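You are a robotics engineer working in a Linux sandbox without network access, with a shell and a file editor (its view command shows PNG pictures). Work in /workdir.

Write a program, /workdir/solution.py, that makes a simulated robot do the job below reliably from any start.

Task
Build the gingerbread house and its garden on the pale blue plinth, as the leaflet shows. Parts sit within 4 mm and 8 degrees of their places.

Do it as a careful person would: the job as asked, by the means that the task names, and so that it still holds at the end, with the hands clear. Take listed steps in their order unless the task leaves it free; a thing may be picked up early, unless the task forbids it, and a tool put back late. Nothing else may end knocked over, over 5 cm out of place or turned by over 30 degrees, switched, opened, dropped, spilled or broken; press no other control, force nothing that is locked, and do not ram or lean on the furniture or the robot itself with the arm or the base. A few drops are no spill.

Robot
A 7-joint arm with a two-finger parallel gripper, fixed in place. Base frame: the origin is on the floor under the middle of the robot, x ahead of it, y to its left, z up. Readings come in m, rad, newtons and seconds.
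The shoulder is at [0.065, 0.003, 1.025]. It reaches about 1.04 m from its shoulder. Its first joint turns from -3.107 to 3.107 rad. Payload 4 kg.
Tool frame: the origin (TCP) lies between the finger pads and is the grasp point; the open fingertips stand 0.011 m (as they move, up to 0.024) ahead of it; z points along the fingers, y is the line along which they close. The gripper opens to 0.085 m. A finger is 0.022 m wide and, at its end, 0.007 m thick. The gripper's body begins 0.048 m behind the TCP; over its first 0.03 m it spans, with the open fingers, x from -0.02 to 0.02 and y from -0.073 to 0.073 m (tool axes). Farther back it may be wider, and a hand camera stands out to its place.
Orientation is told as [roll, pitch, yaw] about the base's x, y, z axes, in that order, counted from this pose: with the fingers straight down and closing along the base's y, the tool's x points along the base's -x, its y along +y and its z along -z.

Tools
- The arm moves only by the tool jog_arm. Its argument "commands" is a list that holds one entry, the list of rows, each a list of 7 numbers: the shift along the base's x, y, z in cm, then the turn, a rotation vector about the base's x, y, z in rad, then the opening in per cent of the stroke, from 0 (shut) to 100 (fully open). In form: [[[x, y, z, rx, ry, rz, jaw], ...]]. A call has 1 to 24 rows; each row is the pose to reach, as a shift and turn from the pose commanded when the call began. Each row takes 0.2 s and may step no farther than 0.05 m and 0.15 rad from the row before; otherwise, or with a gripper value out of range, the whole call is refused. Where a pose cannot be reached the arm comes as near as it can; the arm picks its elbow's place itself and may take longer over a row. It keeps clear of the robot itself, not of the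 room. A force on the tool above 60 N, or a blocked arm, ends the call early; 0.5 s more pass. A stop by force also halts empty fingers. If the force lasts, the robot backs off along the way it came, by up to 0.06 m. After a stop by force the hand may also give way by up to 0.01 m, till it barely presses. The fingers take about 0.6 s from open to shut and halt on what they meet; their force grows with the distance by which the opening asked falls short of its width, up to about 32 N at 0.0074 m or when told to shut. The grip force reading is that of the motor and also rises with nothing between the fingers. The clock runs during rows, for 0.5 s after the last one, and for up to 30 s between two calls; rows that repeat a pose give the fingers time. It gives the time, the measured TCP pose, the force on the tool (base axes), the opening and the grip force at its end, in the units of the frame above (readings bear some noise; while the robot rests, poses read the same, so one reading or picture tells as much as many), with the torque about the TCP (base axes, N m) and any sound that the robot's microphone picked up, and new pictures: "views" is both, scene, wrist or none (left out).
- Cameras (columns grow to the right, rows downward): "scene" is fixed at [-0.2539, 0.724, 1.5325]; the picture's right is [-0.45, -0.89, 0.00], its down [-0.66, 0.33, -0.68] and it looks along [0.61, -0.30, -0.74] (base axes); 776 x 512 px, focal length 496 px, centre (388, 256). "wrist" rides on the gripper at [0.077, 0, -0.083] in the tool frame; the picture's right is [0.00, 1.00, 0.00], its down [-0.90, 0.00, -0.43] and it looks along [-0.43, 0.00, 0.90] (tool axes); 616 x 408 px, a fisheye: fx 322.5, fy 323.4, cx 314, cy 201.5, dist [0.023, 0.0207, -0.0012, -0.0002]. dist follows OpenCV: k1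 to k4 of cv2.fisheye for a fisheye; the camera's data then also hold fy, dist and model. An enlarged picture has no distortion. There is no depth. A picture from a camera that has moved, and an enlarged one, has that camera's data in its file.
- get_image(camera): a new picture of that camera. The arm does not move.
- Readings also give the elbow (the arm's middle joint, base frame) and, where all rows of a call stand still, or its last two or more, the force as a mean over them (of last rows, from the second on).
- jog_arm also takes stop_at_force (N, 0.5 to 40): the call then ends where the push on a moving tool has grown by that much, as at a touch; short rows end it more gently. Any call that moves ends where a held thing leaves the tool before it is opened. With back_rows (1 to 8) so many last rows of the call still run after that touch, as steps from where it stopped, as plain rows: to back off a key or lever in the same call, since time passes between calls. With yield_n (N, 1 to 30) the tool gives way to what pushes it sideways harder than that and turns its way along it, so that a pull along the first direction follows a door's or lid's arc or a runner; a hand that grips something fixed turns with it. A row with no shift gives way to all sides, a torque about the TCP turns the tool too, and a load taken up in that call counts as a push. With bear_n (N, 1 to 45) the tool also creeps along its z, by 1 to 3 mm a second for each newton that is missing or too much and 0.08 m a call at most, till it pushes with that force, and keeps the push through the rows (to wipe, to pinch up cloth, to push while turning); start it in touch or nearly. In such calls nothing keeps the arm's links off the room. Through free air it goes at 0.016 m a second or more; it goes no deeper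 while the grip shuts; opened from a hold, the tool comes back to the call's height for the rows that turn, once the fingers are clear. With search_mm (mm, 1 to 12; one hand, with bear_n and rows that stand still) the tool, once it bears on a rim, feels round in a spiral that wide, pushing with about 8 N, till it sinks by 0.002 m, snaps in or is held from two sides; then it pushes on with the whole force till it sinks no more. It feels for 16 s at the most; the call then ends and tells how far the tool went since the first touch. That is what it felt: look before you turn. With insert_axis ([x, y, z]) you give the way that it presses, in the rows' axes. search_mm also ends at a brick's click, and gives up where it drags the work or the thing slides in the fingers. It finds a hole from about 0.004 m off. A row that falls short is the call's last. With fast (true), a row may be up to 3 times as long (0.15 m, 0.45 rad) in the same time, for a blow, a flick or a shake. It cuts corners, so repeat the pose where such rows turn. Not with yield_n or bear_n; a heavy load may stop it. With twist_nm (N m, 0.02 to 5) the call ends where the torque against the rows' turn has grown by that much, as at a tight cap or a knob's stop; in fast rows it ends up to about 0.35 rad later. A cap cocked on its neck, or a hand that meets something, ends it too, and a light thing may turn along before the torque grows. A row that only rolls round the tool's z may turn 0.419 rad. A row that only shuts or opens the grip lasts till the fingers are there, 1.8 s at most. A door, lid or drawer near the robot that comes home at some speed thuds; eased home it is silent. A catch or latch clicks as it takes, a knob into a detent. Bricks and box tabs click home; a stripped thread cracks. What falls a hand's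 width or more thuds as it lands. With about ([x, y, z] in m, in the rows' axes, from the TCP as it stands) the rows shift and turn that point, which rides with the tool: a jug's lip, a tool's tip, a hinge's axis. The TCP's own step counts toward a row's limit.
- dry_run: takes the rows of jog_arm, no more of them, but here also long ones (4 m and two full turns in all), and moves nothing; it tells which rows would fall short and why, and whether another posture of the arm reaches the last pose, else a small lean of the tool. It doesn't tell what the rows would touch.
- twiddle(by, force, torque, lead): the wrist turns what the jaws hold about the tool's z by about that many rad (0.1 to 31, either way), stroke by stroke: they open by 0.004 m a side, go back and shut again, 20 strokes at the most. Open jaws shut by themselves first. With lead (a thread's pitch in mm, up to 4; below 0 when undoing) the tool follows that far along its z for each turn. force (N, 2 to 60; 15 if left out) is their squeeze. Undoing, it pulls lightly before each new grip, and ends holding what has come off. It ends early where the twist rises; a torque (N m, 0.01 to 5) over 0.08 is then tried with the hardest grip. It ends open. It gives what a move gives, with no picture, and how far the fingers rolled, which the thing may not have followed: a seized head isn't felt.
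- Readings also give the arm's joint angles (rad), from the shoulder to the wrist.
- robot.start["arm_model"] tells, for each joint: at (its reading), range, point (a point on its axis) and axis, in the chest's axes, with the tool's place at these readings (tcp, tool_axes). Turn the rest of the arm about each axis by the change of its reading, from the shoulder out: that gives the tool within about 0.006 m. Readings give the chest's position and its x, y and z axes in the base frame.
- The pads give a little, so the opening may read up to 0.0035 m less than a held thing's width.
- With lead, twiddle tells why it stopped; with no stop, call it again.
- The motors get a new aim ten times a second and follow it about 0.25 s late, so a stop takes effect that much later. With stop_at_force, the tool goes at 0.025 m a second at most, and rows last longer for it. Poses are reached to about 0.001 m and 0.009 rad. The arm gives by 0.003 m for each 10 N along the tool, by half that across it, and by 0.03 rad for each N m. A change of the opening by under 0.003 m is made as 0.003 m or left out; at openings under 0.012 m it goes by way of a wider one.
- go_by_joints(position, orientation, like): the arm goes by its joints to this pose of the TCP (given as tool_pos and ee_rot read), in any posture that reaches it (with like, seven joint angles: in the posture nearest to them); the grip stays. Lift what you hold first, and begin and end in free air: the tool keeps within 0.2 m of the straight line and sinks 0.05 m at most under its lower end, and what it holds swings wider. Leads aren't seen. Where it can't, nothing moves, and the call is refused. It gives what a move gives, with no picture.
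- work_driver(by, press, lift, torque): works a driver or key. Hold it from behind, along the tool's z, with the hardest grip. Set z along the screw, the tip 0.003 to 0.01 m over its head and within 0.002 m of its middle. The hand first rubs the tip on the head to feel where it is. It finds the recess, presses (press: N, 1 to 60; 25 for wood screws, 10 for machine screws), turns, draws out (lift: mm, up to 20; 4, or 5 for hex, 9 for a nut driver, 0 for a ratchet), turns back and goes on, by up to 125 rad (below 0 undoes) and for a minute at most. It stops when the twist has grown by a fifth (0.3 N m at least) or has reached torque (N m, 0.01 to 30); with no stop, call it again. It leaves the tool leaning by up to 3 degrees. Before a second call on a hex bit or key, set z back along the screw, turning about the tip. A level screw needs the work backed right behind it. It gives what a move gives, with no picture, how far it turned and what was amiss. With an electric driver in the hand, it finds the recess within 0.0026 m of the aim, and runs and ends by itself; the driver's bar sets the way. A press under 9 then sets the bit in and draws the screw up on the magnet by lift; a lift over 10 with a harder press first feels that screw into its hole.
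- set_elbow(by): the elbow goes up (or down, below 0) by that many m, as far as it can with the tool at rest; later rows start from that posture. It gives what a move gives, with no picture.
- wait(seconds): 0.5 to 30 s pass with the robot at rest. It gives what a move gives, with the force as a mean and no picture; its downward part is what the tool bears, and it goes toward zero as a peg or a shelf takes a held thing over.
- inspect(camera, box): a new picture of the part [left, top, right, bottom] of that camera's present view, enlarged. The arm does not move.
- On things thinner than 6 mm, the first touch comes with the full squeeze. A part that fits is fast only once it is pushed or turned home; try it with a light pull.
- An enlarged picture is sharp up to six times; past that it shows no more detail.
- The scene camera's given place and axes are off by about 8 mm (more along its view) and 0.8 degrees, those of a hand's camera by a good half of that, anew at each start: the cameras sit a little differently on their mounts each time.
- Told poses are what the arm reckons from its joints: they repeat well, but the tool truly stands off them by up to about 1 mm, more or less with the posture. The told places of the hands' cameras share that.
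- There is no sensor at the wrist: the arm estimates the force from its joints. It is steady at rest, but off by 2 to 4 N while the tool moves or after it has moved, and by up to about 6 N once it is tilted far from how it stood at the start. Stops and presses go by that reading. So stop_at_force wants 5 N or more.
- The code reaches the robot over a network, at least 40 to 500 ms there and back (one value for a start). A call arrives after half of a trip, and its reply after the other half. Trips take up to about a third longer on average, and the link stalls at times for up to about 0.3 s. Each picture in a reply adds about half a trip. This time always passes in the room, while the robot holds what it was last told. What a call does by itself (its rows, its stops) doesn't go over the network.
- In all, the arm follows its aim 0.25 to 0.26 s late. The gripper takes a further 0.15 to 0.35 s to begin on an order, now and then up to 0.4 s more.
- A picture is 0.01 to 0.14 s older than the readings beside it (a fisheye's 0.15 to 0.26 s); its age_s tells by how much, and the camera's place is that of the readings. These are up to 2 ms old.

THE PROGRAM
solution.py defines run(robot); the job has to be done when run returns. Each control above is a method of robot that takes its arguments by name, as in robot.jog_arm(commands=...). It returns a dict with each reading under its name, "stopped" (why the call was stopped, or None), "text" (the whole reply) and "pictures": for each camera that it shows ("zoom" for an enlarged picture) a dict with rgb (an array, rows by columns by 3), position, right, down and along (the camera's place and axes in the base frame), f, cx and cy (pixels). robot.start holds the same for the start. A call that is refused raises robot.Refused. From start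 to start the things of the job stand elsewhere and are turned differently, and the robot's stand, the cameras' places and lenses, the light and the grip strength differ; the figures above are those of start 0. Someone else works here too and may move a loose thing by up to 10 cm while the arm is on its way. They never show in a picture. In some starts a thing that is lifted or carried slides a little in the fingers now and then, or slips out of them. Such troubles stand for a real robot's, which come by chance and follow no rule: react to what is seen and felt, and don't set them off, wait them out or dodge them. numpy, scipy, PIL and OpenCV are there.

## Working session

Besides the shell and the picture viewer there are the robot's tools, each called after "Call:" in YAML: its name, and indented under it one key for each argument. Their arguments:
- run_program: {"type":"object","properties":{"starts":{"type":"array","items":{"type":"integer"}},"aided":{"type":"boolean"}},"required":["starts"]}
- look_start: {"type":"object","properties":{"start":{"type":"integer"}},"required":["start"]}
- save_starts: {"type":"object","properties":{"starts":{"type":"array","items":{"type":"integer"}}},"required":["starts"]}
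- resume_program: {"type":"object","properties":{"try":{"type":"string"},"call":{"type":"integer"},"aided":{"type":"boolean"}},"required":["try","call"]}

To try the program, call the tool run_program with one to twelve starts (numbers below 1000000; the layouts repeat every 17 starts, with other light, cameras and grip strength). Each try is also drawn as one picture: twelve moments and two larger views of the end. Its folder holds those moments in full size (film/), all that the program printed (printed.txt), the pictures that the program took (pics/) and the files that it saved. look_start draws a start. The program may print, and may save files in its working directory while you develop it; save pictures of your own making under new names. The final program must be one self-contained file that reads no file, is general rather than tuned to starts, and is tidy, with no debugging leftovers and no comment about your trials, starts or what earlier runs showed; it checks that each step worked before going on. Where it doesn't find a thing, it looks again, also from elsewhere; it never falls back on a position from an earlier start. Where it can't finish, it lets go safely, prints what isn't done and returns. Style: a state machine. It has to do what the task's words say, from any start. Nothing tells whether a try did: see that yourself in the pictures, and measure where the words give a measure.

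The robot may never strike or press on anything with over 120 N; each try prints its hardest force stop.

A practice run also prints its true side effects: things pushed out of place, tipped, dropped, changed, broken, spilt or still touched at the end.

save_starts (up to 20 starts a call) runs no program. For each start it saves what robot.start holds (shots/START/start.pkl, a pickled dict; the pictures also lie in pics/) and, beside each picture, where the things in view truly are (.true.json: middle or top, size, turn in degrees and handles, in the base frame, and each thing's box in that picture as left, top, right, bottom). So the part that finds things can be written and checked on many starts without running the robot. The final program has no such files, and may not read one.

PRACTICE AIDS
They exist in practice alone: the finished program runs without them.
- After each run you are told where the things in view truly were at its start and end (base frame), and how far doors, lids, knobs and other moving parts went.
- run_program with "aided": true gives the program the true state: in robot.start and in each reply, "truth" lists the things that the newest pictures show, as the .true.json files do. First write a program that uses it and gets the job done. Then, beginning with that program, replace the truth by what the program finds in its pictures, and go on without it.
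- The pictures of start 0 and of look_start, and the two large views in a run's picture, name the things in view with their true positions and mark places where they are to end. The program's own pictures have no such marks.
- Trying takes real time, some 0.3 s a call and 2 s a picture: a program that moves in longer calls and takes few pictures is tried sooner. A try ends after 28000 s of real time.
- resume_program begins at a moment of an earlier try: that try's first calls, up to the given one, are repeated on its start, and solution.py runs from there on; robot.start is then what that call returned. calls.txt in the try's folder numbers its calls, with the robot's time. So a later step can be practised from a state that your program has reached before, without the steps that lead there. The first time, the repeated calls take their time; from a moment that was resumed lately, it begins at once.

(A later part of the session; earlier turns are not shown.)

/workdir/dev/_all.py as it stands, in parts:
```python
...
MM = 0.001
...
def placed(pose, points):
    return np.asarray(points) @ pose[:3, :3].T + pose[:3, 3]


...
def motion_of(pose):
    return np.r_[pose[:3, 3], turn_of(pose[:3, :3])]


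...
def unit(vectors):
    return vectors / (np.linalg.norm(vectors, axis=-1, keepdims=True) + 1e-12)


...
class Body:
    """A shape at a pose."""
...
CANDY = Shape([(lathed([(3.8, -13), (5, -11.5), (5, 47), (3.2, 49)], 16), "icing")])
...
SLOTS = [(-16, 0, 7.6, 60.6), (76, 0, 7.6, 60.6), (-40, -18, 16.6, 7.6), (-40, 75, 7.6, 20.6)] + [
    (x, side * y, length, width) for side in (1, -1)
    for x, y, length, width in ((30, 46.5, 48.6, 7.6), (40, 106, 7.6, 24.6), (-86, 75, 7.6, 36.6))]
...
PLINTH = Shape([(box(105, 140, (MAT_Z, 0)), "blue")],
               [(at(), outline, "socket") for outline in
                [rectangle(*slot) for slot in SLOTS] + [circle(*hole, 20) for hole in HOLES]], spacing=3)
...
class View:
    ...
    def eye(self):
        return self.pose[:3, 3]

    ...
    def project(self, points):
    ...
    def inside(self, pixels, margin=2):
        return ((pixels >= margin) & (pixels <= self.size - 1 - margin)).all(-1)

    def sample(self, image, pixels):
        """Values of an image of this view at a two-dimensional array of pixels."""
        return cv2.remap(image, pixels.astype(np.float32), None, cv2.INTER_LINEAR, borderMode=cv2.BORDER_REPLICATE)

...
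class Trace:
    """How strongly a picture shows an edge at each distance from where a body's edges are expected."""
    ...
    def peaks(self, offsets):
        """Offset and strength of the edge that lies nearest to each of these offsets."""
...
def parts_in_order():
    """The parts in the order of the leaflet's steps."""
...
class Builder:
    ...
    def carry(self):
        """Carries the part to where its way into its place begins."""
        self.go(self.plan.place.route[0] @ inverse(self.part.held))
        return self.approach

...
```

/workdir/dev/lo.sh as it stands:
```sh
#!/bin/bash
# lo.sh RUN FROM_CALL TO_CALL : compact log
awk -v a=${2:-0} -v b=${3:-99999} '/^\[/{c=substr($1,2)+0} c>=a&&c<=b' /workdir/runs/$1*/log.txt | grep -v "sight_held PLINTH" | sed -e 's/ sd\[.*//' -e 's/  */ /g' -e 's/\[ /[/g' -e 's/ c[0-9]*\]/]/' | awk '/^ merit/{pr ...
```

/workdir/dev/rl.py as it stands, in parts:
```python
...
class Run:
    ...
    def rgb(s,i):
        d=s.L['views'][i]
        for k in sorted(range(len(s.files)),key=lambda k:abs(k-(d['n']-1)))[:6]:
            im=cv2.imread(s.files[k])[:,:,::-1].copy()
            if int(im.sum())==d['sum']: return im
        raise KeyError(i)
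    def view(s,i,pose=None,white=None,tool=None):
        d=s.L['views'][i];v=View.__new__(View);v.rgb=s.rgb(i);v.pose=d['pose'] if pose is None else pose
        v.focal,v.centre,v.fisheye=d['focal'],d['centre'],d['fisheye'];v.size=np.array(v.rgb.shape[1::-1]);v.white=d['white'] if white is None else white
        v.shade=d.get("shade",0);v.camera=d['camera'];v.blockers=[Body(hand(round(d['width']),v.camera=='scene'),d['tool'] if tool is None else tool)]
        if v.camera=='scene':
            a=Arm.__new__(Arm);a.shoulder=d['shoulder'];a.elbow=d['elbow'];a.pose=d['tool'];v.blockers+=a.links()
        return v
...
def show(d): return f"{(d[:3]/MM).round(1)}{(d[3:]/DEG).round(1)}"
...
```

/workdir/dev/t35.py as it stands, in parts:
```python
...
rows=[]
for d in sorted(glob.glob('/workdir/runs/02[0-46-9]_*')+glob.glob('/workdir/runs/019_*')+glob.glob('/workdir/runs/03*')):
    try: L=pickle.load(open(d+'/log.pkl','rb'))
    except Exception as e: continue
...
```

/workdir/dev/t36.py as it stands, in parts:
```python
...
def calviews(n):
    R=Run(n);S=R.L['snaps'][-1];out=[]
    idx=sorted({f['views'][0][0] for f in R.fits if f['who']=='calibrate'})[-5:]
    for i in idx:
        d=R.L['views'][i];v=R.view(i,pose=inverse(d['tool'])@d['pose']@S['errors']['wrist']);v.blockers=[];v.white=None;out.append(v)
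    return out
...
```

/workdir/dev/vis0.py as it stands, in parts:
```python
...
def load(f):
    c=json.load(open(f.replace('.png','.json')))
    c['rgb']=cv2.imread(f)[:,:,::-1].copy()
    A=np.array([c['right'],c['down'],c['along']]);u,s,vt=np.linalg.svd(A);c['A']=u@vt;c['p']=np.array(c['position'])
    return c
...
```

View /workdir/pics/m.png

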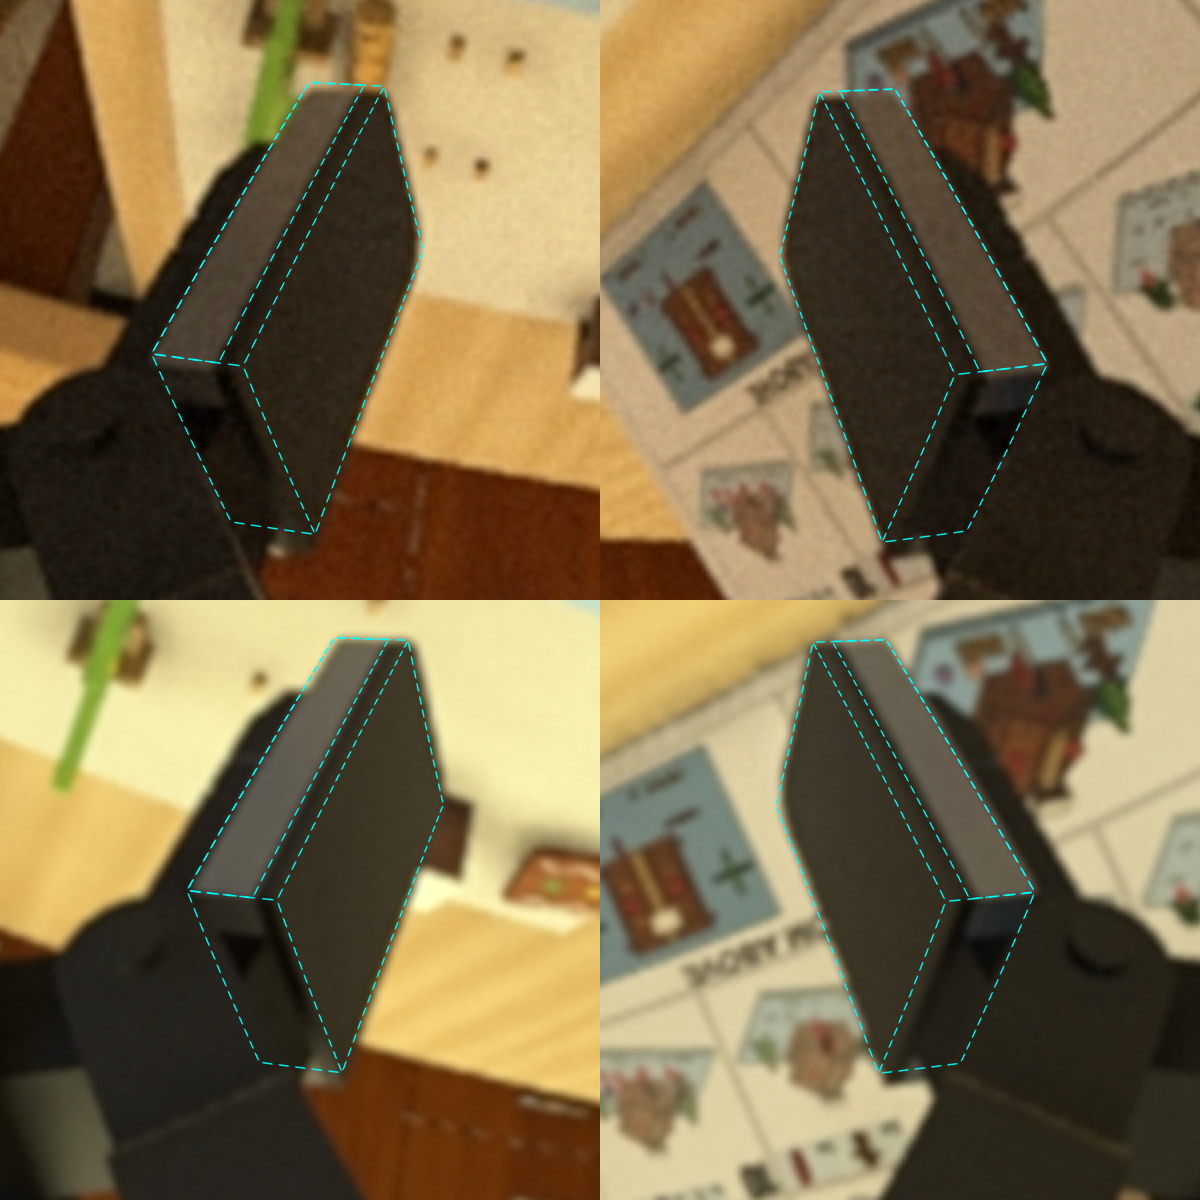

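```bash
cd /workdir/dev && cat > t37.py <<'E'
from t36 import *
names=[os.path.basename(d) for d in sorted(glob.glob('/workdir/runs/02[0-46]_*')) if os.path.exists(d+'/log.pkl')]
V={}
for n in names:
    try:
        v=calviews(n)
        if len(v)==5: V[n]=v
    except Exception as e: print(n,'skip',repr(e)[:60])
names=list(V);print(len(names))
# a,h,pad,t,tip,L,af,tipp,y0,x0
def edges(p):
    a,h,pad,t,tip,L,af,tipp,y0,tilt=p;E=[];u=np.linspace(.15,.85,8)[:,None]
    for s in (1,-1):
        for A,B in (((a,h+pad*.3,tip),(a,h+t,tip)),((a,h,tipp),(-af,h,tipp)),((-af,h,tipp),(-af,h,tip-L)),((a,h+t,tip),(a,h+t,tip-L)),((a,h+pad,tip),(a,h+pad,tip-L)),((a,h+pad,tip-L),(a,h+t,tip-L))):
            A,B=np.array(A),np.array(B);P=A+u*(B-A);P[:,1]+=tilt*(P[:,2]-tip)/57.3;P[:,1]=P[:,1]*s+y0;E.append(P)
    return np.array(E)*MM
p=np.array([10,42.6,2,7.4,8,35,11,8,.4,0]);T=np.zeros((len(names),3))
for it,span in enumerate((7,4,3,2.5)):
    obs=[]
    for n,t in zip(names,T):
        v=V[n][0];px=v.project(edges(p)+t*MM);tan=unit(px[:,-1]-px[:,0]);nor=tan[:,::-1]*[-1,1]
        g=np.arange(-span-1,span+1.01,.25);lines=px[:,:,None]+nor[:,None,None]*g[:,None]
        C=0
        for w in V[n]:
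            im=w.sample(w.logs,lines.reshape(-1,len(g),2));C=C+np.linalg.norm(gaussian_filter1d(im,3.6,axis=1,order=1),axis=2)
        C=C.reshape(12,2,4,-1).mean(2);k=C[...,4:-4].argmax(-1)+4;i,j=np.indices(k.shape);b,h_,a_=C[i,j,k-1],C[i,j,k],C[i,j,k+1]
        off=g[k]+.25*np.clip(.5*(a_-b)/(2*h_-a_-b+1e-9),-1,1);obs.append((px.reshape(12,2,4,2).mean(2)+nor[:,None]*off[...,None],nor))
    def res(x):
        p=x[:10];T=x[10:].reshape(-1,3);E=edges(p)
        r=[((V[n][0].project(E+t*MM).reshape(12,2,4,2).mean(2)-o)*nor[:,None]).sum(-1).ravel() for n,t,(o,nor) in zip(names,T,obs)]
        return np.r_[np.ravel(r),T.mean(0)*50,(p[9]-0)*(50 if len(sys.argv)>1 else .1)]
    R=least_squares(res,np.r_[p,T.ravel()],loss='soft_l1',f_scale=.3);p=R.x[:10];T=R.x[10:].reshape(-1,3)
    print(p.round(2),'rms px',np.median(np.abs(R.fun)).round(3))
r=R.fun[:-4].reshape(len(names),12,2);print('edge bias',np.median(r,0).round(2).tolist());print('edge sd',r.std(0).mean(1).round(2))
for n,t in zip(names,T): print(n,t.round(2),end=' | ')
print(T.std(0))
E
time python t37.py
```

```text
36
[10.77 42.63  1.44  6.78  5.75 34.04 10.72  8.66  0.28 -0.11] rms px 0.146
[-102.23  114.66    3.86   18.18  162.12   91.48  160.    170.26   -0.95    0.02] rms px 0.126
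[-28.23  67.53   2.26  10.7   59.72  53.86  62.26  64.54  -0.14   0.03] rms px 0.124
[ 59.95  11.34   0.38   1.8  -62.29   9.05 -54.23 -61.49   0.82   0.03] rms px 0.124
edge bias [[-0.0, 0.25], [-0.1, -0.09], [0.04, -0.03], [-0.06, 0.12], [0.01, 0.07], [0.12, 0.05], [0.17, -0.11], [-0.12, -0.07], [-0.01, 0.08], [0.05, 0.04], [-0.01, 0.1], [0.04, 0.09]]
edge sd [0.31 0.16 0.13 0.08 0.13 0.32 0.32 0.16 0.14 0.12 0.14 0.32]
020_start34 [ 4.2  -0.13  1.36] | 020_start35 [-1.56  3.9   1.09] | 020_start36 [ 1.73  1.94 -5.71] | 020_start38 [-1.83 -0.38  0.38] | 020_start40 [ 2.93 -2.35 -2.16] | 020_start41 [ 1.81 -5.09  0.87] | 021_start34 [4.13 0.01 0.94] | 021_start36 [ 1.74  1.85 -6.42] | 022_start34 [4.24 0.02 1.21] | 023_start34 [ 4.18 -0.3   1.48] | 023_start35 [-1.48  4.01  1.02] | 023_start36 [ 1.77  2.13 -6.07] | 023_start38 [-1.81 -1.15 -0.55] | 023_start40 [ 3.24 -2.23 -1.3 ] | 023_start41 [ 1.66 -5.12  0.4 ] | 024_start37 [1.09 0.44 0.61] | 024_start39 [ 2.62  1.17 -2.15] | 024_start42 [-5.69 -1.45  0.51] | 024_start43 [-3.16  2.48 -4.62] | 024_start44 [-0.85  0.01  3.9 ] | 024_start45 [ 1.16 -1.25  0.9 ] | 024_start46 [-1.11 -0.67  4.4 ] | 024_start47 [-1.14 -0.6   7.15] | 024_start48 [-3.05  1.05  3.27] | 024_start49 [-4.38  0.97  3.94] | 024_start50 [-2.03  3.12 -0.57] | 026_start44 [-0.96 -0.27  1.06] | 026_start49 [-4.45  0.84  3.16] | 026_start51 [ 2.74  0.86 -1.68] | 026_start52 [ 4.22 -2.94 -0.32] | 026_start53 [ 1.04  0.3  -1.76] | 026_start54 [-4.77  0.19  1.78] | 026_start55 [-1.9   2.19  0.27] | 026_start56 [-1.84 -0.9  -1.45] | 026_start57 [-1.51 -0.2  -6.55] | 026_start58 [-0.97 -2.46  1.63] | [2.80549122 2.06299606 3.04960207]
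real	0m14.878s
user	0m20.407s
sys	0m0.355s
```

```bash
cd /workdir/dev && sed -i 's/(p\[9\]-0)\*(50 if len(sys.argv)>1 else .1)\]/(p[9]-0)*50,(p[1]-42.6)*200]/; s/r=R.fun\[:-4\]/r=R.fun[:-5]/' t37.py && python t37.py
```

```text
36
[10.83 42.6   1.46  6.79  5.66 34.   10.59  8.6   0.28 -0.  ] rms px 0.145
[10.88 42.6   1.43  6.75  5.6  33.99 10.6   8.63  0.29  0.  ] rms px 0.125
[10.89 42.6   1.42  6.74  5.59 33.98 10.6   8.62  0.29  0.  ] rms px 0.126
[10.88 42.6   1.42  6.75  5.6  33.98 10.6   8.62  0.29  0.  ] rms px 0.127
edge bias [[-0.0, 0.25], [-0.1, -0.09], [0.05, -0.04], [-0.05, 0.11], [0.02, 0.07], [0.12, 0.05], [0.17, -0.11], [-0.12, -0.08], [-0.02, 0.09], [0.04, 0.04], [-0.02, 0.12], [0.05, 0.1]]
edge sd [0.31 0.16 0.13 0.08 0.13 0.32 0.32 0.16 0.14 0.12 0.14 0.32]
020_start34 [ 0.11 -0.13  1.39] | 020_start35 [ 0.38  0.2  -0.36] | 020_start36 [-0.01 -0.47 -0.33] | 020_start38 [0.03 0.01 0.6 ] | 020_start40 [-0.36 -0.37 -0.21] | 020_start41 [0.63 0.22 0.81] | 021_start34 [0.09 0.11 1.01] | 021_start36 [ 0.07 -0.58 -0.99] | 022_start34 [ 0.19 -0.14  1.28] | 023_start34 [ 0.09 -0.16  1.53] | 023_start35 [ 0.46  0.17 -0.46] | 023_start36 [ 0.06 -0.24 -0.66] | 023_start38 [ 0.1  -0.5  -0.31] | 023_start40 [-0.06 -0.27  0.62] | 023_start41 [0.5  0.08 0.37] | 024_start37 [-0.25 -0.24 -1.26] | 024_start39 [ 0.02 -0.1   0.84] | 024_start42 [-0.61  0.28 -0.41] | 024_start43 [-0.44  0.   -1.21] | 024_start44 [ 0.01 -0.24  1.3 ] | 024_start45 [0.09 0.09 1.03] | 024_start46 [ 0.05 -0.08  0.49] | 024_start47 [0.21 0.86 0.47] | 024_start48 [-0.1   0.1   0.18] | 024_start49 [ 0.22  0.01 -1.14] | 024_start50 [-0.2   0.2   0.24] | 026_start44 [-0.06 -0.21 -1.49] | 026_start49 [ 0.24 -0.28 -1.86] | 026_start51 [-0.02  0.09 -1.12] | 026_start52 [-0.17  0.37  0.08] | 026_start53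 [ 0.04  0.09 -0.52] | 026_start54 [-0.53  0.32 -1.67] | 026_start55 [-0.39  0.08  0.44] | 026_start56 [0.06 0.41 0.27] | 026_start57 [-0.39  0.26  1.14] | 026_start58 [-0.06  0.05 -0.07] | [0.27384732 0.28325853 0.92227023]
```

```bash
cd /workdir/dev && cat > t38.py <<'E'
from rl import *
rows=collections.defaultdict(list);per=collections.defaultdict(list)
P={p.name:p for p in parts_in_order()}
for d in sorted(glob.glob('/workdir/runs/02[346]_*')+glob.glob('/workdir/runs/02[7-9]_*')+glob.glob('/workdir/runs/03*')):
    if len(sys.argv)>1 and not os.path.basename(d).startswith(tuple(sys.argv[1:])): continue
    L=pickle.load(open(d+'/log.pkl','rb'));kit=L['snaps'][-1]['kit'];F=L['fits']
    for name,p in P.items():
        if p.home is None or p.shape is CANDY: continue
        f=[x for x in F if x['part']==name and x['shape']!='PLINTH' and x['state']!='review']
        st=[x['state'] for x in f]
        if st[:4]!=['reach','grip','approach','align'] or st.count('approach')>1 or st.count('align')>2 or 'check' not in st: continue
        def ax(x,ref):
            tool=x['views'][0][3];s=np.sign(tool[:3,0]@ref[:3,0]);return np.array([ref[:3,0]*s,ref[:3,2]])
        home=kit@p.home;goal=kit@p.goal
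        a=ax(f[1],home)@(f[1]['result'][0]-home)[:3,3]
        b=ax(f[2],goal)@(f[2]['result'][0]-f[2]['pose'])[:3,3]
        b2=ax(f[3],goal)@(f[3]['result'][0]-f[3]['pose'])[:3,3]
        ins=[x for x in f if x['state']=='insert']
        r=ax(ins[-1],goal)@(ins[-1]['result'][0]-goal)[:3,3]
        c=f[st.index('check')];c=ax(c,goal)@(c['result'][0]-goal)[:3,3]
        rows[f[0]['shape']].append(np.r_[a,b,b2,r,c]/MM)
        if 'GABLE' in f[0]['shape'] or 'WALL' in f[0]['shape']: per[os.path.basename(d)].append(np.r_[a,b,b2,r,c]/MM)
print('rack x z | hand x z | align x z | inserted x z | seated x z')
for k,v in rows.items(): v=np.array(v);print(f'{k:13}',len(v),v.mean(0).round(1),'sd',v.std(0).round(1))
for k,v in per.items(): print(k,np.mean(v,0).round(1))
E
python t38.py
```

```text
rack x z | hand x z | align x z | inserted x z | seated x z
DOOR_GABLE    26 [-0.5 -0.   0.2  0.9 -0.   0.2  0.   0.6 -0.1  0.7] sd [0.5 0.2 0.7 0.6 0.3 0.4 0.3 0.5 0.6 0.8]
WINDOW_GABLE  27 [-0.3  0.   0.4  1.4  0.   0.2 -0.1  1.  -0.1  1.2] sd [0.6 0.4 0.8 0.7 0.4 0.4 1.1 0.5 0.8 0.7]
WALL          51 [-0.9  0.1  0.6  1.  -0.1 -0.  -0.   0.8 -0.2  0.9] sd [0.4 0.3 0.7 0.7 0.3 0.4 0.3 0.3 0.4 0.5]
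DARK_TREE     52 [-0.8 -0.3  0.2  0.8 -0.  -0.  -0.2  0.  -0.1 -0.2] sd [0.4 0.1 0.6 0.6 0.4 0.4 0.5 0.9 0.7 0.8]
LIGHT_TREE    52 [-0.9  0.2  0.4  1.3  0.1  0.4 -0.   0.1 -0.1 -0.1] sd [0.4 0.  0.7 0.7 0.3 0.4 0.4 0.3 0.3 0.5]
DOOR          26 [-0.8  0.3  1.3  1.4  0.2  0.3  0.1  1.  -0.   1. ] sd [0.4 0.1 0.5 0.4 0.3 0.3 0.3 0.3 0.5 0.8]
FIGURE        25 [-1.   0.4  0.   0.5 -0.1 -0.1 -0.4  0.6 -0.4  0.8] sd [0.9 0.1 0.7 0.6 0.4 0.5 0.7 0.4 0.7 1. ]
FENCE         49 [-0.9  0.1 -0.   0.5  0.2  0.3 -0.1  0.7 -0.3  0.8] sd [0.5 0.1 0.9 0.7 0.5 0.5 0.4 0.4 0.6 0.7]
023_start34 [-0.2  0.1  0.3  0.9 -0.2  0.1  0.1  0.6 -0.5  0.3]
023_start35 [-0.6  0.5  0.4  0.4 -0.1  0.1 -0.2  0.6 -0.2  0.9]
023_start36 [-0.3  0.2 -0.6  0.9 -0.   0.4  0.1  0.7 -0.1  0.4]
023_start38 [-1.  -0.   0.8  1.4 -0.2  0.3  0.   1.  -0.2  1.2]
023_start40 [-1.  -0.2  0.5  1.4 -0.1 -0.2 -0.1  1.  -0.3  1. ]
023_start41 [-0.1  0.3 -0.5  0.3 -0.3  0.2 -0.8  1.  -0.7  0.9]
024_start37 [-1.   0.1  0.6  2.1 -0.6 -0.1  0.2  1.2  0.2  0.7]
024_start39 [-0.3 -0.4  0.4  0.5  0.1  0.4  0.1  0.5 -0.   0.3]
024_start42 [-0.5  0.1  0.6  1.  -0.2  0.2 -0.1  0.9 -0.8  1.5]
024_start43 [-0.7 -0.   0.1  0.2 -0.3  0.2 -0.   0.4 -0.1  0.3]
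024_start44 [-1.6 -0.   1.   2.6  0.4 -0.7  0.8  1.1  0.8  1.5]
024_start45 [-0.4 -0.1  0.3  0.8  0.1  0.3  0.   0.6 -0.   0.6]
024_start46 [-0.3  0.3  0.1  1.3 -0.2  0.   0.1  0.5 -0.1  0.8]
024_start47 [-0.6 -0.   0.4  1.   0.2 -0.1  0.2  0.9  0.3  1.4]
024_start48 [-0.3 -0.1  0.5  1.  -0.1  0.3  0.   0.7 -0.   0.7]
024_start49 [-0.6  0.1  0.5  1.   0.3  0.2 -0.   0.8 -0.1  1.2]
024_start50 [-0.5  0.3  0.5  1.1  0.1  0.  -0.2  1.  -0.6  1.3]
026_start44 [-1.3  0.4  1.1  2.6 -0.3 -0.4  0.2  1.1 -0.   1.6]
026_start49 [-0.8  0.1  1.   1.   0.1  0.1  0.1  0.7 -0.2  0.8]
026_start51 [-0.7 -0.1  0.5  0.7 -0.1  0.1  0.   0.7  0.1  1.1]
026_start52 [-0.6 -0.   0.3  1.2 -0.1  0.1  0.1  0.6 -0.2  0.4]
026_start53 [-0.4  0.1  0.3  1.2 -0.3 -0.4 -1.3  0.8  0.1  0.7]
026_start54 [-1.   0.3  1.2  1.1  0.1  0.1 -0.2  0.7 -0.1  0.8]
026_start55 [-0.7  0.3  0.9  1.5 -0.1  0.3  0.   1.1 -0.4  1.5]
026_start56 [-1.2 -0.3  0.4  1.3  0.3  0.1  0.   0.9  0.2  1.5]
026_start57 [-0.3 -0.   0.9  0.8  0.1  0.3  0.1  0.8  0.1  0.7]
026_start58 [-0.2 -0.1  0.4  0.8 -0.2  0.3 -0.2  0.8 -0.4  0.8]
```

```bash
cd /workdir/dev && cat > t39.py <<'E'
from rl import *
import _all
names=[os.path.basename(d) for d in sorted(glob.glob('/workdir/runs/02[346]_*'))]
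K=[];E=[];out=collections.defaultdict(list)
for n in names:
    R=Run(n);S=R.L['snaps'][-1];K.append(S['kit'][2,3]);E.append(motion_of(S['errors']['wrist']))
    f=[f for f in R.fits if f['who']=='calibrate'][1::2]
    for x in f:
        v=R.view(*x['views'][0]);pose=x['result'][0]
        t=Trace(v,Body(PLINTH,pose),[],1.5*MM);pk,s=t.peaks(np.zeros(len(t.points)))
        P=t.points/MM
        # mm of outward shift in the plinth's plane
        J=np.stack([((v.project(placed(pose,t.points+d*MM))-t.pixels)*t.normals).sum(1) for d in np.eye(3)],1)
        good=s>.5
        def note(key,m,ax):
            m=m&good&(np.abs(J[:,ax])>.5)
            if m.sum()>2: out[key].append(np.median(pk[m]/J[m,ax]))
        for sg in (1,-1):
            for z,zn in ((0,'top'),(-17,'foot')):
                note(f'x{sg*105} {zn}',(np.abs(P[:,0]-sg*105)<.1)&(np.abs(P[:,2]-z)<.1),0);note(f'y{sg*140} {zn}',(np.abs(P[:,1]-sg*140)<.1)&(np.abs(P[:,2]-z)<.1),1)
        for x0,y0,l,w in SLOTS:
            ins=(np.abs(P[:,0]-x0)<l/2+.1)&(np.abs(P[:,1]-y0)<w/2+.1)
            for sg in (1,-1):
                note(f'slot{x0},{y0} x{sg}',ins&(np.abs(P[:,0]-x0-sg*l/2)<.01),0);note(f'slot{x0},{y0} y{sg}',ins&(np.abs(P[:,1]-y0-sg*w/2)<.01),1)
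print(np.round(K,4),np.mean(K),np.std(K));print(show(np.mean(E,0)),show(np.std(E,0)))
for k in sorted(out): print(k,len(out[k]),f'{np.median(out[k]):.2f}',end=' | ')
E
python t39.py; python - <<'E'
import json,glob
f=sorted(glob.glob('/workdir/shots/*/pics/*scene.true.json'))[0];T=json.load(open(f));print(f)
for t in (T if isinstance(T,list) else T.get('things',T)): print(str(t)[:170])
E
```

```text
[0.7424 0.7434 0.7435 0.7438 0.7428 0.7428 0.7451 0.7425 0.7437 0.744  0.7422 0.7423 0.7429 0.7429 0.7428 0.7445 0.7431 0.7447 0.7451 0.7436 0.743  0.7436 0.7447 0.7426 0.7431 0.7421 0.7432] 0.7433419514932352 0.0008524777199719197
[ 1.   1.5 -2.7][ 0.2 -0.1 -0. ] [2.7 3.4 4.5][0.3 0.2 0.3]
slot-16,0 x-1 135 0.62 | slot-16,0 x1 135 -0.36 | slot-16,0 y-1 133 0.55 | slot-16,0 y1 134 -0.46 | slot-40,-18 x-1 134 0.61 | slot-40,-18 x1 135 -0.44 | slot-40,-18 y-1 135 0.58 | slot-40,-18 y1 135 -0.58 | slot-40,75 x-1 134 0.62 | slot-40,75 x1 135 -0.49 | slot-40,75 y-1 124 0.45 | slot-40,75 y1 131 -0.50 | slot-86,-75 x-1 135 0.44 | slot-86,-75 x1 135 -0.50 | slot-86,-75 y-1 135 0.43 | slot-86,-75 y1 135 -0.51 | slot-86,75 x-1 132 0.51 | slot-86,75 x1 135 -0.49 | slot-86,75 y-1 132 0.46 | slot-86,75 y1 133 -0.51 | slot30,-46.5 x-1 135 0.54 | slot30,-46.5 x1 133 -0.37 | slot30,-46.5 y-1 135 0.43 | slot30,-46.5 y1 134 -0.47 | slot30,46.5 x-1 135 0.59 | slot30,46.5 x1 133 -0.47 | slot30,46.5 y-1 129 0.50 | slot30,46.5 y1 135 -0.45 | slot40,-106 x-1 135 0.64 | slot40,-106 x1 135 -0.43 | slot40,-106 y-1 131 0.52 | slot40,-106 y1 133 -0.45 | slot40,106 x-1 135 0.65 | slot40,106 x1 135 -0.56 | slot40,106 y-1 115 0.43 | slot40,106 y1 120 -0.48 | slot76,0 x-1 135 0.59 | slot76,0 x1 135 -0.45 | slot76,0 y-1 124 0.54 | slot76,0 y1 131 -0.48 | x-105 foot 4 -0.07 | x-105 top 131 -0.04 | x105 top 135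 0.00 | y-140 foot 15 0.01 | y-140 top 101 -0.02 | y140 foot 27 -0.35 | y140 top 81 0.03 | /workdir/shots/0/pics/000_scene.true.json
{'name': 'candy stick', 'centre': [0.064, 0.629, 0.76], 'size': [0.01, 0.01, 0.062], 'yaw': -45.0, 'tilt': 0, 'foot_top_z': [0.729, 0.791], 'box': [344, 424, 352, 444]}
{'name': 'window gable', 'centre': [0.315, 0.675, 0.781], 'size': [0.129, 0.007, 0.105], 'yaw': -45.0, 'tilt': 0, 'foot_top_z': [0.729, 0.834], 'box': [246, 287, 283, 355
{'name': 'side wall', 'centre': [0.226, 0.764, 0.762], 'size': [0.084, 0.007, 0.067], 'yaw': -45.0, 'tilt': 0, 'foot_top_z': [0.729, 0.796], 'box': [214, 354, 250, 414]}
{'name': 'side wall', 'centre': [0.195, 0.732, 0.762], 'size': [0.084, 0.007, 0.067], 'yaw': -45.0, 'tilt': 0, 'foot_top_z': [0.729, 0.796], 'box': [240, 361, 273, 422]}
{'name': 'chocolate chimney', 'centre': [0.649, 0.088, 0.742], 'size': [0.037, 0.023, 0.039], 'yaw': -58.0, 'tilt': 10, 'foot_top_z': [0.72, 0.765], 'box': [438, 140, 453
{'name': 'door gable', 'centre': [0.283, 0.643, 0.781], 'size': [0.129, 0.007, 0.105], 'yaw': -45.0, 'tilt': 0, 'foot_top_z': [0.729, 0.834], 'box': [270, 293, 305, 361]}
{'name': 'dark tree half', 'centre': [0.156, 0.707, 0.76], 'size': [0.054, 0.007, 0.062], 'yaw': -45.0, 'tilt': 0, 'foot_top_z': [0.729, 0.791], 'box': [272, 393, 291, 42
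{'name': 'dark tree half', 'centre': [0.216, 0.647, 0.76], 'size': [0.054, 0.007, 0.062], 'yaw': -45.0, 'tilt': 0, 'foot_top_z': [0.729, 0.791], 'box': [295, 349, 312, 38
{'name': 'biscuit door', 'centre': [0.276, 0.587, 0.755], 'size': [0.024, 0.007, 0.053], 'yaw': -45.0, 'tilt': 0, 'foot_top_z': [0.729, 0.782], 'box': [317, 314, 327, 335
{'name': 'gingerbread figure', 'centre': [0.244, 0.555, 0.763], 'size': [0.046, 0.007, 0.068], 'yaw': -45.0, 'tilt': 0, 'foot_top_z': [0.729, 0.796], 'box': [338, 316, 35
{'name': 'wafer fence', 'centre': [0.124, 0.675, 0.749], 'size': [0.054, 0.007, 0.04], 'yaw': -45.0, 'tilt': 0, 'foot_top_z': [0.729, 0.769], 'box': [297, 398, 316, 436]}
{'name': 'wafer fence', 'centre': [0.184, 0.615, 0.749], 'size': [0.054, 0.007, 0.04], 'yaw': -45.0, 'tilt': 0, 'foot_top_z': [0.729, 0.769], 'box': [319, 355, 335, 389]}
{'name': 'light tree half', 'centre': [0.467, 0.212, 0.759], 'size': [0.054, 0.007, 0.066], 'yaw': -45.0, 'tilt': 0, 'foot_top_z': [0.726, 0.792], 'box': [437, 189, 445, 
{'name': 'roof panel', 'centre': [0.615, 0.356, 0.736], 'size': [0.062, 0.118, 0.02], 'yaw': 113.0, 'tilt': 0, 'foot_top_z': [0.726, 0.746], 'box': [332, 176, 385, 209]}
{'name': 'gumdrop', 'centre': [0.004, 0.57, 0.729], 'size': [0.018, 0.018, 0.029], 'yaw': -45.0, 'tilt': 90, 'foot_top_z': [0.717, 0.741], 'box': [390, 451, 410, 466]}
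{'name': 'light tree half', 'centre': [0.527, 0.152, 0.759], 'size': [0.054, 0.007, 0.066], 'yaw': -45.0, 'tilt': 0, 'foot_top_z': [0.726, 0.792], 'box': [445, 167, 453, 
```

```bash
cd /workdir/dev && cat > t40.py <<'E'
from rl import *
for n in ('026_start44','026_start56','026_start51'):
    R=Run(n);W=R.L['views'];c=0
    for i in range(len(W)-1):
        if W[i]['camera']=='wrist' and W[i]['fisheye'] is not None and W[i+1]['camera']=='wrist' and W[i+1]['fisheye'] is None and W[i]['state'] in('approach',):
            a,b=R.view(i),R.view(i+1)
            u=np.stack(np.meshgrid(np.arange(b.size[0]),np.arange(b.size[1])),-1)
            P=placed(b.pose,np.dstack([(u-b.centre)/b.focal,np.ones(u.shape[:2])])*.2)
            px=a.project(P);ia=cv2.GaussianBlur(a.sample(a.rgb.mean(2).astype(np.float32),px),(0,0),1);z=b.focal[0]/a.focal[0]
            ib=cv2.GaussianBlur(b.rgb.mean(2).astype(np.float32),(0,0),max(1,z*.9));m=a.inside(px).astype(np.uint8)
            M=np.eye(2,3,dtype=np.float32)
            cc,M=cv2.findTransformECC(ia,ib,M,cv2.MOTION_AFFINE,(3,50,1e-6),m,1)
            mid=np.r_[b.size/2,1];print(n,i,f'zoom{z:.1f} cc{cc:.3f}',M[:,:2].ravel().round(4),'shift(px of whole)',((M@mid-mid[:2])/z).round(2),'eye',((a.eye-b.eye)/MM).round(2))
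            c+=1
            if c>4: break
    print(W[1]['focal'],W[1]['centre'],W[1]['fisheye'])
E
python t40.py
```

```text
026_start44 15 zoom1.2 cc0.997 [ 1.0001  0.0002 -0.0003  0.9998] shift(px of whole) [0.26 0.3 ] eye [-0.   0.  -0.1]
026_start44 99 zoom1.2 cc0.997 [0.9993 0.     0.0003 0.9997] shift(px of whole) [0.38 0.22] eye [ 0. -0.  0.]
026_start44 180 zoom1.2 cc0.996 [ 1.0002  0.0006 -0.0002  1.    ] shift(px of whole) [0.18 0.17] eye [-0.  -0.   0.1]
026_start44 196 zoom1.5 cc0.997 [ 0.9987  0.0002 -0.      0.9985] shift(px of whole) [0.31 0.13] eye [0. 0. 0.]
026_start44 212 zoom1.6 cc0.998 [0.999  0.0003 0.     0.9984] shift(px of whole) [0.21 0.21] eye [0. 0. 0.]
[322.5 323.4] [313.5 201. ] [ 0.023   0.0207 -0.0012 -0.0002]
026_start56 15 zoom1.2 cc0.999 [0.9992 0.     0.     0.999 ] shift(px of whole) [0.26 0.23] eye [-0.  0.  0.]
026_start56 31 zoom1.2 cc0.997 [ 1.0011  0.001  -0.0005  0.9998] shift(px of whole) [0.3  0.38] eye [ 0.1 -0.   0. ]
026_start56 47 zoom1.5 cc0.998 [ 0.9987 -0.0002 -0.0003  0.9989] shift(px of whole) [0.34 0.22] eye [0. 0. 0.]
026_start56 63 zoom1.5 cc0.998 [0.9991 0.0002 0.0002 0.9987] shift(px of whole) [ 0.34 -0.02] eye [-0.1 -0.   0.1]
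026_start56 81 zoom1.4 cc0.998 [0.9996 0.0008 0.0004 0.9995] shift(px of whole) [0.27 0.22] eye [ 0. -0.  0.]
[322.5 323.4] [313.5 201. ] [ 0.023   0.0207 -0.0012 -0.0002]
026_start51 15 zoom1.1 cc0.997 [ 1.0002 -0.0002 -0.0005  0.9997] shift(px of whole) [0.24 0.29] eye [0. 0. 0.]
026_start51 31 zoom1.1 cc0.996 [1.0001 0.0003 0.0001 0.9994] shift(px of whole) [0.24 0.29] eye [-0. -0.  0.]
026_start51 47 zoom1.7 cc0.998 [0.9995 0.0003 0.0003 0.9989] shift(px of whole) [0.23 0.32] eye [ 0. -0. -0.]
026_start51 63 zoom1.7 cc0.998 [ 0.9998 -0.0006 -0.0002  0.9998] shift(px of whole) [0.16 0.25] eye [ 0.1 -0.   0. ]
026_start51 81 zoom1.4 cc0.997 [0.9995 0.0005 0.0001 0.9999] shift(px of whole) [0.21 0.19] eye [ 0. -0.  0.]
[322.5 323.4] [313.5 201. ] [ 0.023   0.0207 -0.0012 -0.0002]
```

```bash
cd /workdir && grep -m8 "locate" runs/026_start54/log.txt; bash dev/lo.sh 026_start54 275 570 190 | cut -c1-190
```

```text
   locate left roof panel m0.58 [-147. -444.   -8.] up[ 0.1 -0.   1. ] x[-0.3  1.   0.1]
   locate right roof panel m0.56 [  68. -282.   -6.] up[0. 0. 1.] x[0. 1. 0.]
   locate ridge roll m0.37 [-224. -607.  -15.] up[-0. -0.  1.] x[-0.  1. -0.]
   locate chimney m0.45 [-156. -293.    3.] up[0. 0. 1.] x[0.2 1.  0. ]
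   locate orange gumdrop m0.67 [227. 373.  -8.] up[-0.  0.  1.] x[-0.2  1.  -0. ]
   locate purple gumdrop m0.84 [150.  13.  -8.] up[-0.  0.  1.] x[-0.3  1.  -0. ]
   locate ridge roll m0.14 [-213. -587.  -16.] up[0. 0. 1.] x[ 0. -1.  0.]
   locate ridge roll m0.37 [-226. -603.  -16.] up[ 0. -0.  1.] x[-0.  1.  0.]

[275 t485] check w27.3 g0.1 F[-1. 0. -2.] off[0. 0. 0.][0. 0. 0.] done=False
 fit74 confirm PANEL m0.46 d[-0. -0.8 0.9][-0.2 0.3 -0.5]
[278 t486] choose right roof panel w27.3 g0.1 F[-1. 1. -2.] off[-0. -0.8 0.9][-0.2 0.3 -0.5] done=True
[278 t486] examine ridge roll w27.3 g0.1 F[-1. 1. -2.] 
 fit75 examine ROLL m0.17 d[-1.2 -9.2 -1.3][0. 0.3 -0.1]
 at_rest ridge roll m0.19 [-216. -595. -16.] up[0. 0. 1.] x[0. -1. 0.]
 seated ridge roll m0.00 
[285 t501] search ridge roll w27.3 g0.0 F[-1. 1. 0.] 
 locate ridge roll m0.14 [-213. -587. -16.] up[0. 0. 1.] x[0. -1. 0.]
 seated ridge roll m0.00 
 locate ridge roll m0.37 [-226. -603. -16.] up[0. -0. 1.] x[-0. 1. 0.]
 seated ridge roll m0.00 [30. 0. 100.] up[-0. -0. 1.] x[1. 0. -0.]
[336 t597] examine ridge roll w27.3 g0.1 F[-1. 0. -1.] 
 fit76 examine ROLL m0.17 d[1.4 -13.7 0.7][-1.5 -0.4 -0.4]
 at_rest ridge roll m0.18 [-212. -600. -16.] up[0. 0. 1.] x[0. -1. 0.]
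 seated ridge roll m0.00 
[346 t622] reach ridge roll w27.3 g0.0 F[-0. 1. -1.] 
 SHORT [0.003 -0.001 -0.007 0.002 0.003 0.001] [-0.39 1.01 0.01 1.01 -0.01 1.11 -0.39] [-0.39 1.01 0. 1.02 0. 1.11 -0.39]
 SHORT [0.003 -0. -0.008 -0.007 0.012 0.001] [-0.38 1. 0.02 1.02 -0. 1.1 -0.39] [-0.38 1. 0. 1.03 0.01 1.1 -0.41]
 SHORT [0.003 0.003 -0.004 -0.005 0.008 0.001] [-0.39 1. 0.02 1.03 -0.01 1.1 -0.39] [-0.39 1. 0. 1.03 0.01 1.09 -0.4 ]
 SHORT [-0.008 -0.002 0.019 0.014 -0.023 0. ] [-0.39 0.86 0.02 0.65 -0.03 1.63 -0.38] [-0.39 0.87 0. 0.65 -0.01 1.63 -0.39]
 SHORT [0. -0. -0.007 -0.004 -0.004 0.001] [-0.39 1.01 0.01 1.01 -0. 1.12 -0.39] [-0.39 1.01 0. 1.02 0. 1.12 -0.4 ]
 SHORT [0. 0. -0.007 -0.009 0.001 0.003] [-0.38 1. 0.01 1.02 0. 1.11 -0.4 ] [-0.39 1. 0. 1.02 0.01 1.11 -0.41]
[356 t654] recover w27.3 g3.6 F[-8. 3. 23.] 
 SHORT [0. -0. 0.014 0.01 0.002 -0.002] [-0.39 0.99 0.01 1.02 -0. 1.13 -0.39] [-0.39 0.99 0. 1.02 0. 1.12 -0.39]
[358 t658] choose ridge roll w25.7 g0.1 F[0. -0. -2.] off[-242.1 -600.1 -114.8][-0.2 -0.2 -89.9] done=False
[358 t658] examine ridge roll w25.7 g0.1 F[0. -0. -2.] 
 fit77 examine ROLL m0.08 d[-0.2 6.1 0.5][0.1 0.6 0.1]
 at_rest ridge roll m0.09 [-205. -609. -16.] up[-0. 0. 1.] x[0. -1. -0.]
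 seated ridge roll m0.00 
[364 t667] search ridge roll w25.7 g0.1 F[1. 1. -1.] 
 locate ridge roll m0.26 [-378. -772. -9.] up[-0. -0. 1.] x[-0. 1. -0.]
 seated ridge roll m0.00 
 locate ridge roll m0.42 [-1. -397. -10.] up[-0. -0. 1.] x[0.9 0.4 -0. ]
 seated ridge roll m0.01 [29. -1. 101.] up[-0. -0. 1.] x[1. -0. -0.]
[415 t764] examine ridge roll w25.7 g0.0 F[1. 1. 1.] 
 fit78 examine ROLL m0.61 d[-0.3 0.6 1.3][-0.7 -0.3 -0.2]
[424 t785] reach ridge roll w25.7 g0.1 F[-0. -0. -1.] 
 fit79 sight_part ROLL m0.56 d[-1.9 -0.3 0.1][0. 0.2 0.1]
[429 t802] grip w25.7 g0.2 F[-1. -0. -1.] plan 2.4 g0.3 pk0.3 z[0. 0. -1.] x[-0.9 -0.4 -0. ] -> z[0. -0. -1.] x[1. 0. -0.] r2 True
 fit80 sight_part ROLL m0.45 d[-0.8 0. 0.1][0. 0. 0.1]
 ask 10.5 -> 12.1/1.6
 ask 10.5 -> 9.4/10.1
[434 t810] let_go w9.4 g10.1 F[-0. -0. -2.] 
[436 t814] choose ridge roll w25.7 g0.1 F[1. 0. -2.] off[-29.2 -395. -108.6][0.6 0.1 -154.5] done=False
[436 t814] examine ridge roll w25.7 g0.1 F[1. 0. -2.] 
 fit81 examine ROLL m0.33 d[2.1 -0.8 -1.9][-2.8 2.8 0.1]
 at_rest ridge roll m0.34 [-1. -395. -9.] up[-0.1 0. 1. ] x[-0.9 -0.4 -0.1]
 seated ridge roll m0.00 
[445 t830] reach ridge roll w25.7 g0.0 F[-0. -0. -1.] 
 fit82 sight_part ROLL m0.30 d[-0.6 -0.6 -0.1][0. -1. 0.6]
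[449 t845] grip w25.7 g0.2 F[-1. 0. -0.] plan 2.1 g0.3 pk0.0 z[0.1 0. -1. ] x[0.9 0.4 0.1] -> z[0. -0. -1.] x[1. 0. -0.] r2 True
 fit83 sight_part ROLL m0.29 d[0.1 -0.3 -0. ][0. -0. -0.]
[454 t852] let_go w10.5 g0.1 F[-1. 1. -0.] 
[456 t856] choose ridge roll w25.7 g0.1 F[1. 0. -1.] off[-31.3 -396.1 -105.9][1.1 -4.6 26.1] done=False
[456 t856] examine ridge roll w25.7 g0.1 F[1. 0. -1.] 
 fit84 examine ROLL m0.32 d[0.7 0.6 1.3][0.3 4.3 -0.3]
 at_rest ridge roll m0.32 [-1. -396. -10.] up[0. -0. 1.] x[0.9 0.4 0. ]
 seated ridge roll m0.00 
[464 t869] reach ridge roll w25.7 g0.0 F[-1. -0. -1.] 
 fit85 sight_part ROLL m0.28 d[-0.7 -0.6 -0.2][0. -1.3 0.2]
[470 t892] grip w25.7 g0.0 F[-0. 1. 0.] plan 3.3 g0.9 pk0.7 z[0. 0. -1.] x[0.9 0.4 0. ] -> z[0. -0. -1.] x[1. 0. -0.] r2 True
 fit86 sight_part ROLL m0.26 d[0. 0.3 0.1][-0. 0.6 -0. ]
 ask 10.5 -> 10.9/0.6
 ask 10.5 -> 11.3/0.5
[475 t900] let_go w11.3 g0.5 F[-1. 1. -0.] 
[477 t904] choose ridge roll w26.1 g0.1 F[0. 0. -1.] off[-31.5 -396. -108.8][0.2 -1.1 25.9] done=False
[477 t904] examine ridge roll w26.1 g0.1 F[0. 0. -1.] 
 fit87 examine ROLL m0.32 d[0.3 -0.1 0.4][-1.3 1.2 0. ]
 at_rest ridge roll m0.27 [-8. -399. -10.] up[0. 0. 1.] x[-0.9 -0.4 0. ]
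 seated ridge roll m0.00 
[484 t914] reach ridge roll w26.1 g0.2 F[-1. 2. -1.] 
 fit88 sight_part ROLL m0.31 d[-0.4 -0.7 0.1][-0. 1.5 -0.1]
[491 t943] grip w26.1 g0.0 F[-0. 2. 0.] plan 3.4 g1.4 pk0.3 z[-0. -0. -1.] x[-0.9 -0.4 0. ] -> z[0. -0. -1.] x[1. 0. -0.] r2 True
 fit89 sight_part ROLL m0.26 d[-0.2 -0.4 -0. ][-0. -0. 0.1]
 ask 10.5 -> 9.7/5.6
 ask 10.5 -> 11.3/0.8
[496 t950] let_go w11.3 g0.8 F[0. 2. 0.] 
[498 t954] choose ridge roll w26.1 g0.0 F[1. 1. -2.] off[-31.2 -394.7 -108.8][1.8 0.4 -154.1] done=False
[498 t954] examine ridge roll w26.1 g0.0 F[1. 1. -2.] 
 fit90 examine ROLL m0.39 d[0.3 -0.2 -3.8][-1.3 3. -0. ]
 at_rest ridge roll m0.51 [-2. -395. -13.] up[-0. 0. 1.] x[-0.9 -0.4 -0. ]
 seated ridge roll m0.00 
[506 t967] reach ridge roll w26.1 g0.0 F[0. 1. -0.] 
 fit91 sight_part ROLL m0.34 d[0.1 -0. 0.2][0. -1.2 0.2]
[512 t990] grip w26.1 g0.1 F[0. 1. -2.] plan 3.5 g0.9 pk0.8 z[0. 0. -1.] x[-0.9 -0.4 -0. ] -> z[0. -0. -1.] x[1. -0. -0.] r2 True
 fit92 sight_part ROLL m0.30 d[0.3 0.3 0. ][0. -0.1 0. ]
 ask 10.5 -> 10.9/1.4
[517 t997] let_go w10.9 g1.4 F[0. 1. -2.] 
[519 t1002] choose ridge roll w25.7 g0.1 F[-0. 2. -2.] off[31.3 394.2 -109.1][-2.1 -0.5 -153.7] done=False
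[519 t1002] examine ridge roll w25.7 g0.1 F[-0. 2. -2.] 
 fit93 examine ROLL m0.41 d[-0.5 0.3 -5.1][2.1 -2.1 -0.2]
 at_rest ridge roll m0.50 [-2. -394. -14.] up[-0. 0. 1.] x[-0.9 -0.4 -0. ]
 seated ridge roll m0.00 
[527 t1015] reach ridge roll w25.7 g0.0 F[-0. 2. 0.] 
 fit94 sight_part ROLL m0.35 d[-0.3 1.1 -0. ][0. 0. 0.1]
[532 t1032] grip w25.7 g0.1 F[-1. 1. -1.] plan 4.3 g1.4 pk0.9 z[0. 0. -1.] x[0.9 0.4 0. ] -> z[0. -0. -1.] x[1. -0. -0.] r2 True
 fit95 sight_part ROLL m0.35 d[-0.1 -0.1 -0.1][0. 0.2 0. ]
 ask 10.5 -> 9.7/6.5
 ask 10.5 -> 11.7/2.3
[537 t1040] lift w11.7 g2.3 F[-1. 0. -1.] 
[538 t1043] carry w11.7 g1.5 F[-0. 0. -2.] 
[540 t1048] approach w11.7 g2.8 F[-0. 1. -2.] 
 fit97 sight_held ROLL m0.39 d[0.5 -0.4 3.2][-0.1 -0.2 0.4]
[546 t1055] align w11.7 g2.5 F[-0. 0. -1.] off[0.6 -0.4 37.7][-0.1 -0.4 0.6] done=False
 fit99 sight_held ROLL m0.38 d[0. 0.1 -0.1][-0. -0.1 0. ]
[550 t1056] insert w11.7 g2.0 F[-0. 0. -1.] off[-0.2 -0.1 9.7][0. 0.1 0.1] done=False
 fit101 sight_held ROLL m0.38 d[-0.1 -0.1 -0.2][-0. -0.1 -0.1]
[556 t1063] release w11.7 g2.0 F[-0. 1. -1.] off[-0.5 -0.2 2.3][-0. 0.1 0. ] done=False
[558 t1070] check w22.2 g0.1 F[1. 2. -2.] off[0. 0. 0.][0. 0. 0.] done=False
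 fit102 confirm ROLL m0.63 d[-0.5 -0.8 0.7][-2. -0.1 -0.1]
[561 t1071] choose ridge roll w22.2 g0.0 F[1. 2. -2.] off[-0.5 -0.8 0.7][-2. -0.1 -0.1] done=True
[561 t1071] examine chimney w22.2 g0.0 F[1. 2. -2.] 
 fit103 examine CHIMNEY m0.55 d[1.8 0.5 1.3][0.1 0.3 0.5]
 at_rest chimney m0.57 [-156. -291. 3.] up[-0. 0. 1.] x[0.2 1. -0. ]
 seated chimney m0.00 
[568 t1085] reach chimney w21.8 g0.0 F[-1. 0. -1.] 
 fit104 sight_part CHIMNEY m0.67 d[-0. -1. 0.5][0.2 0.2 0.1]
```

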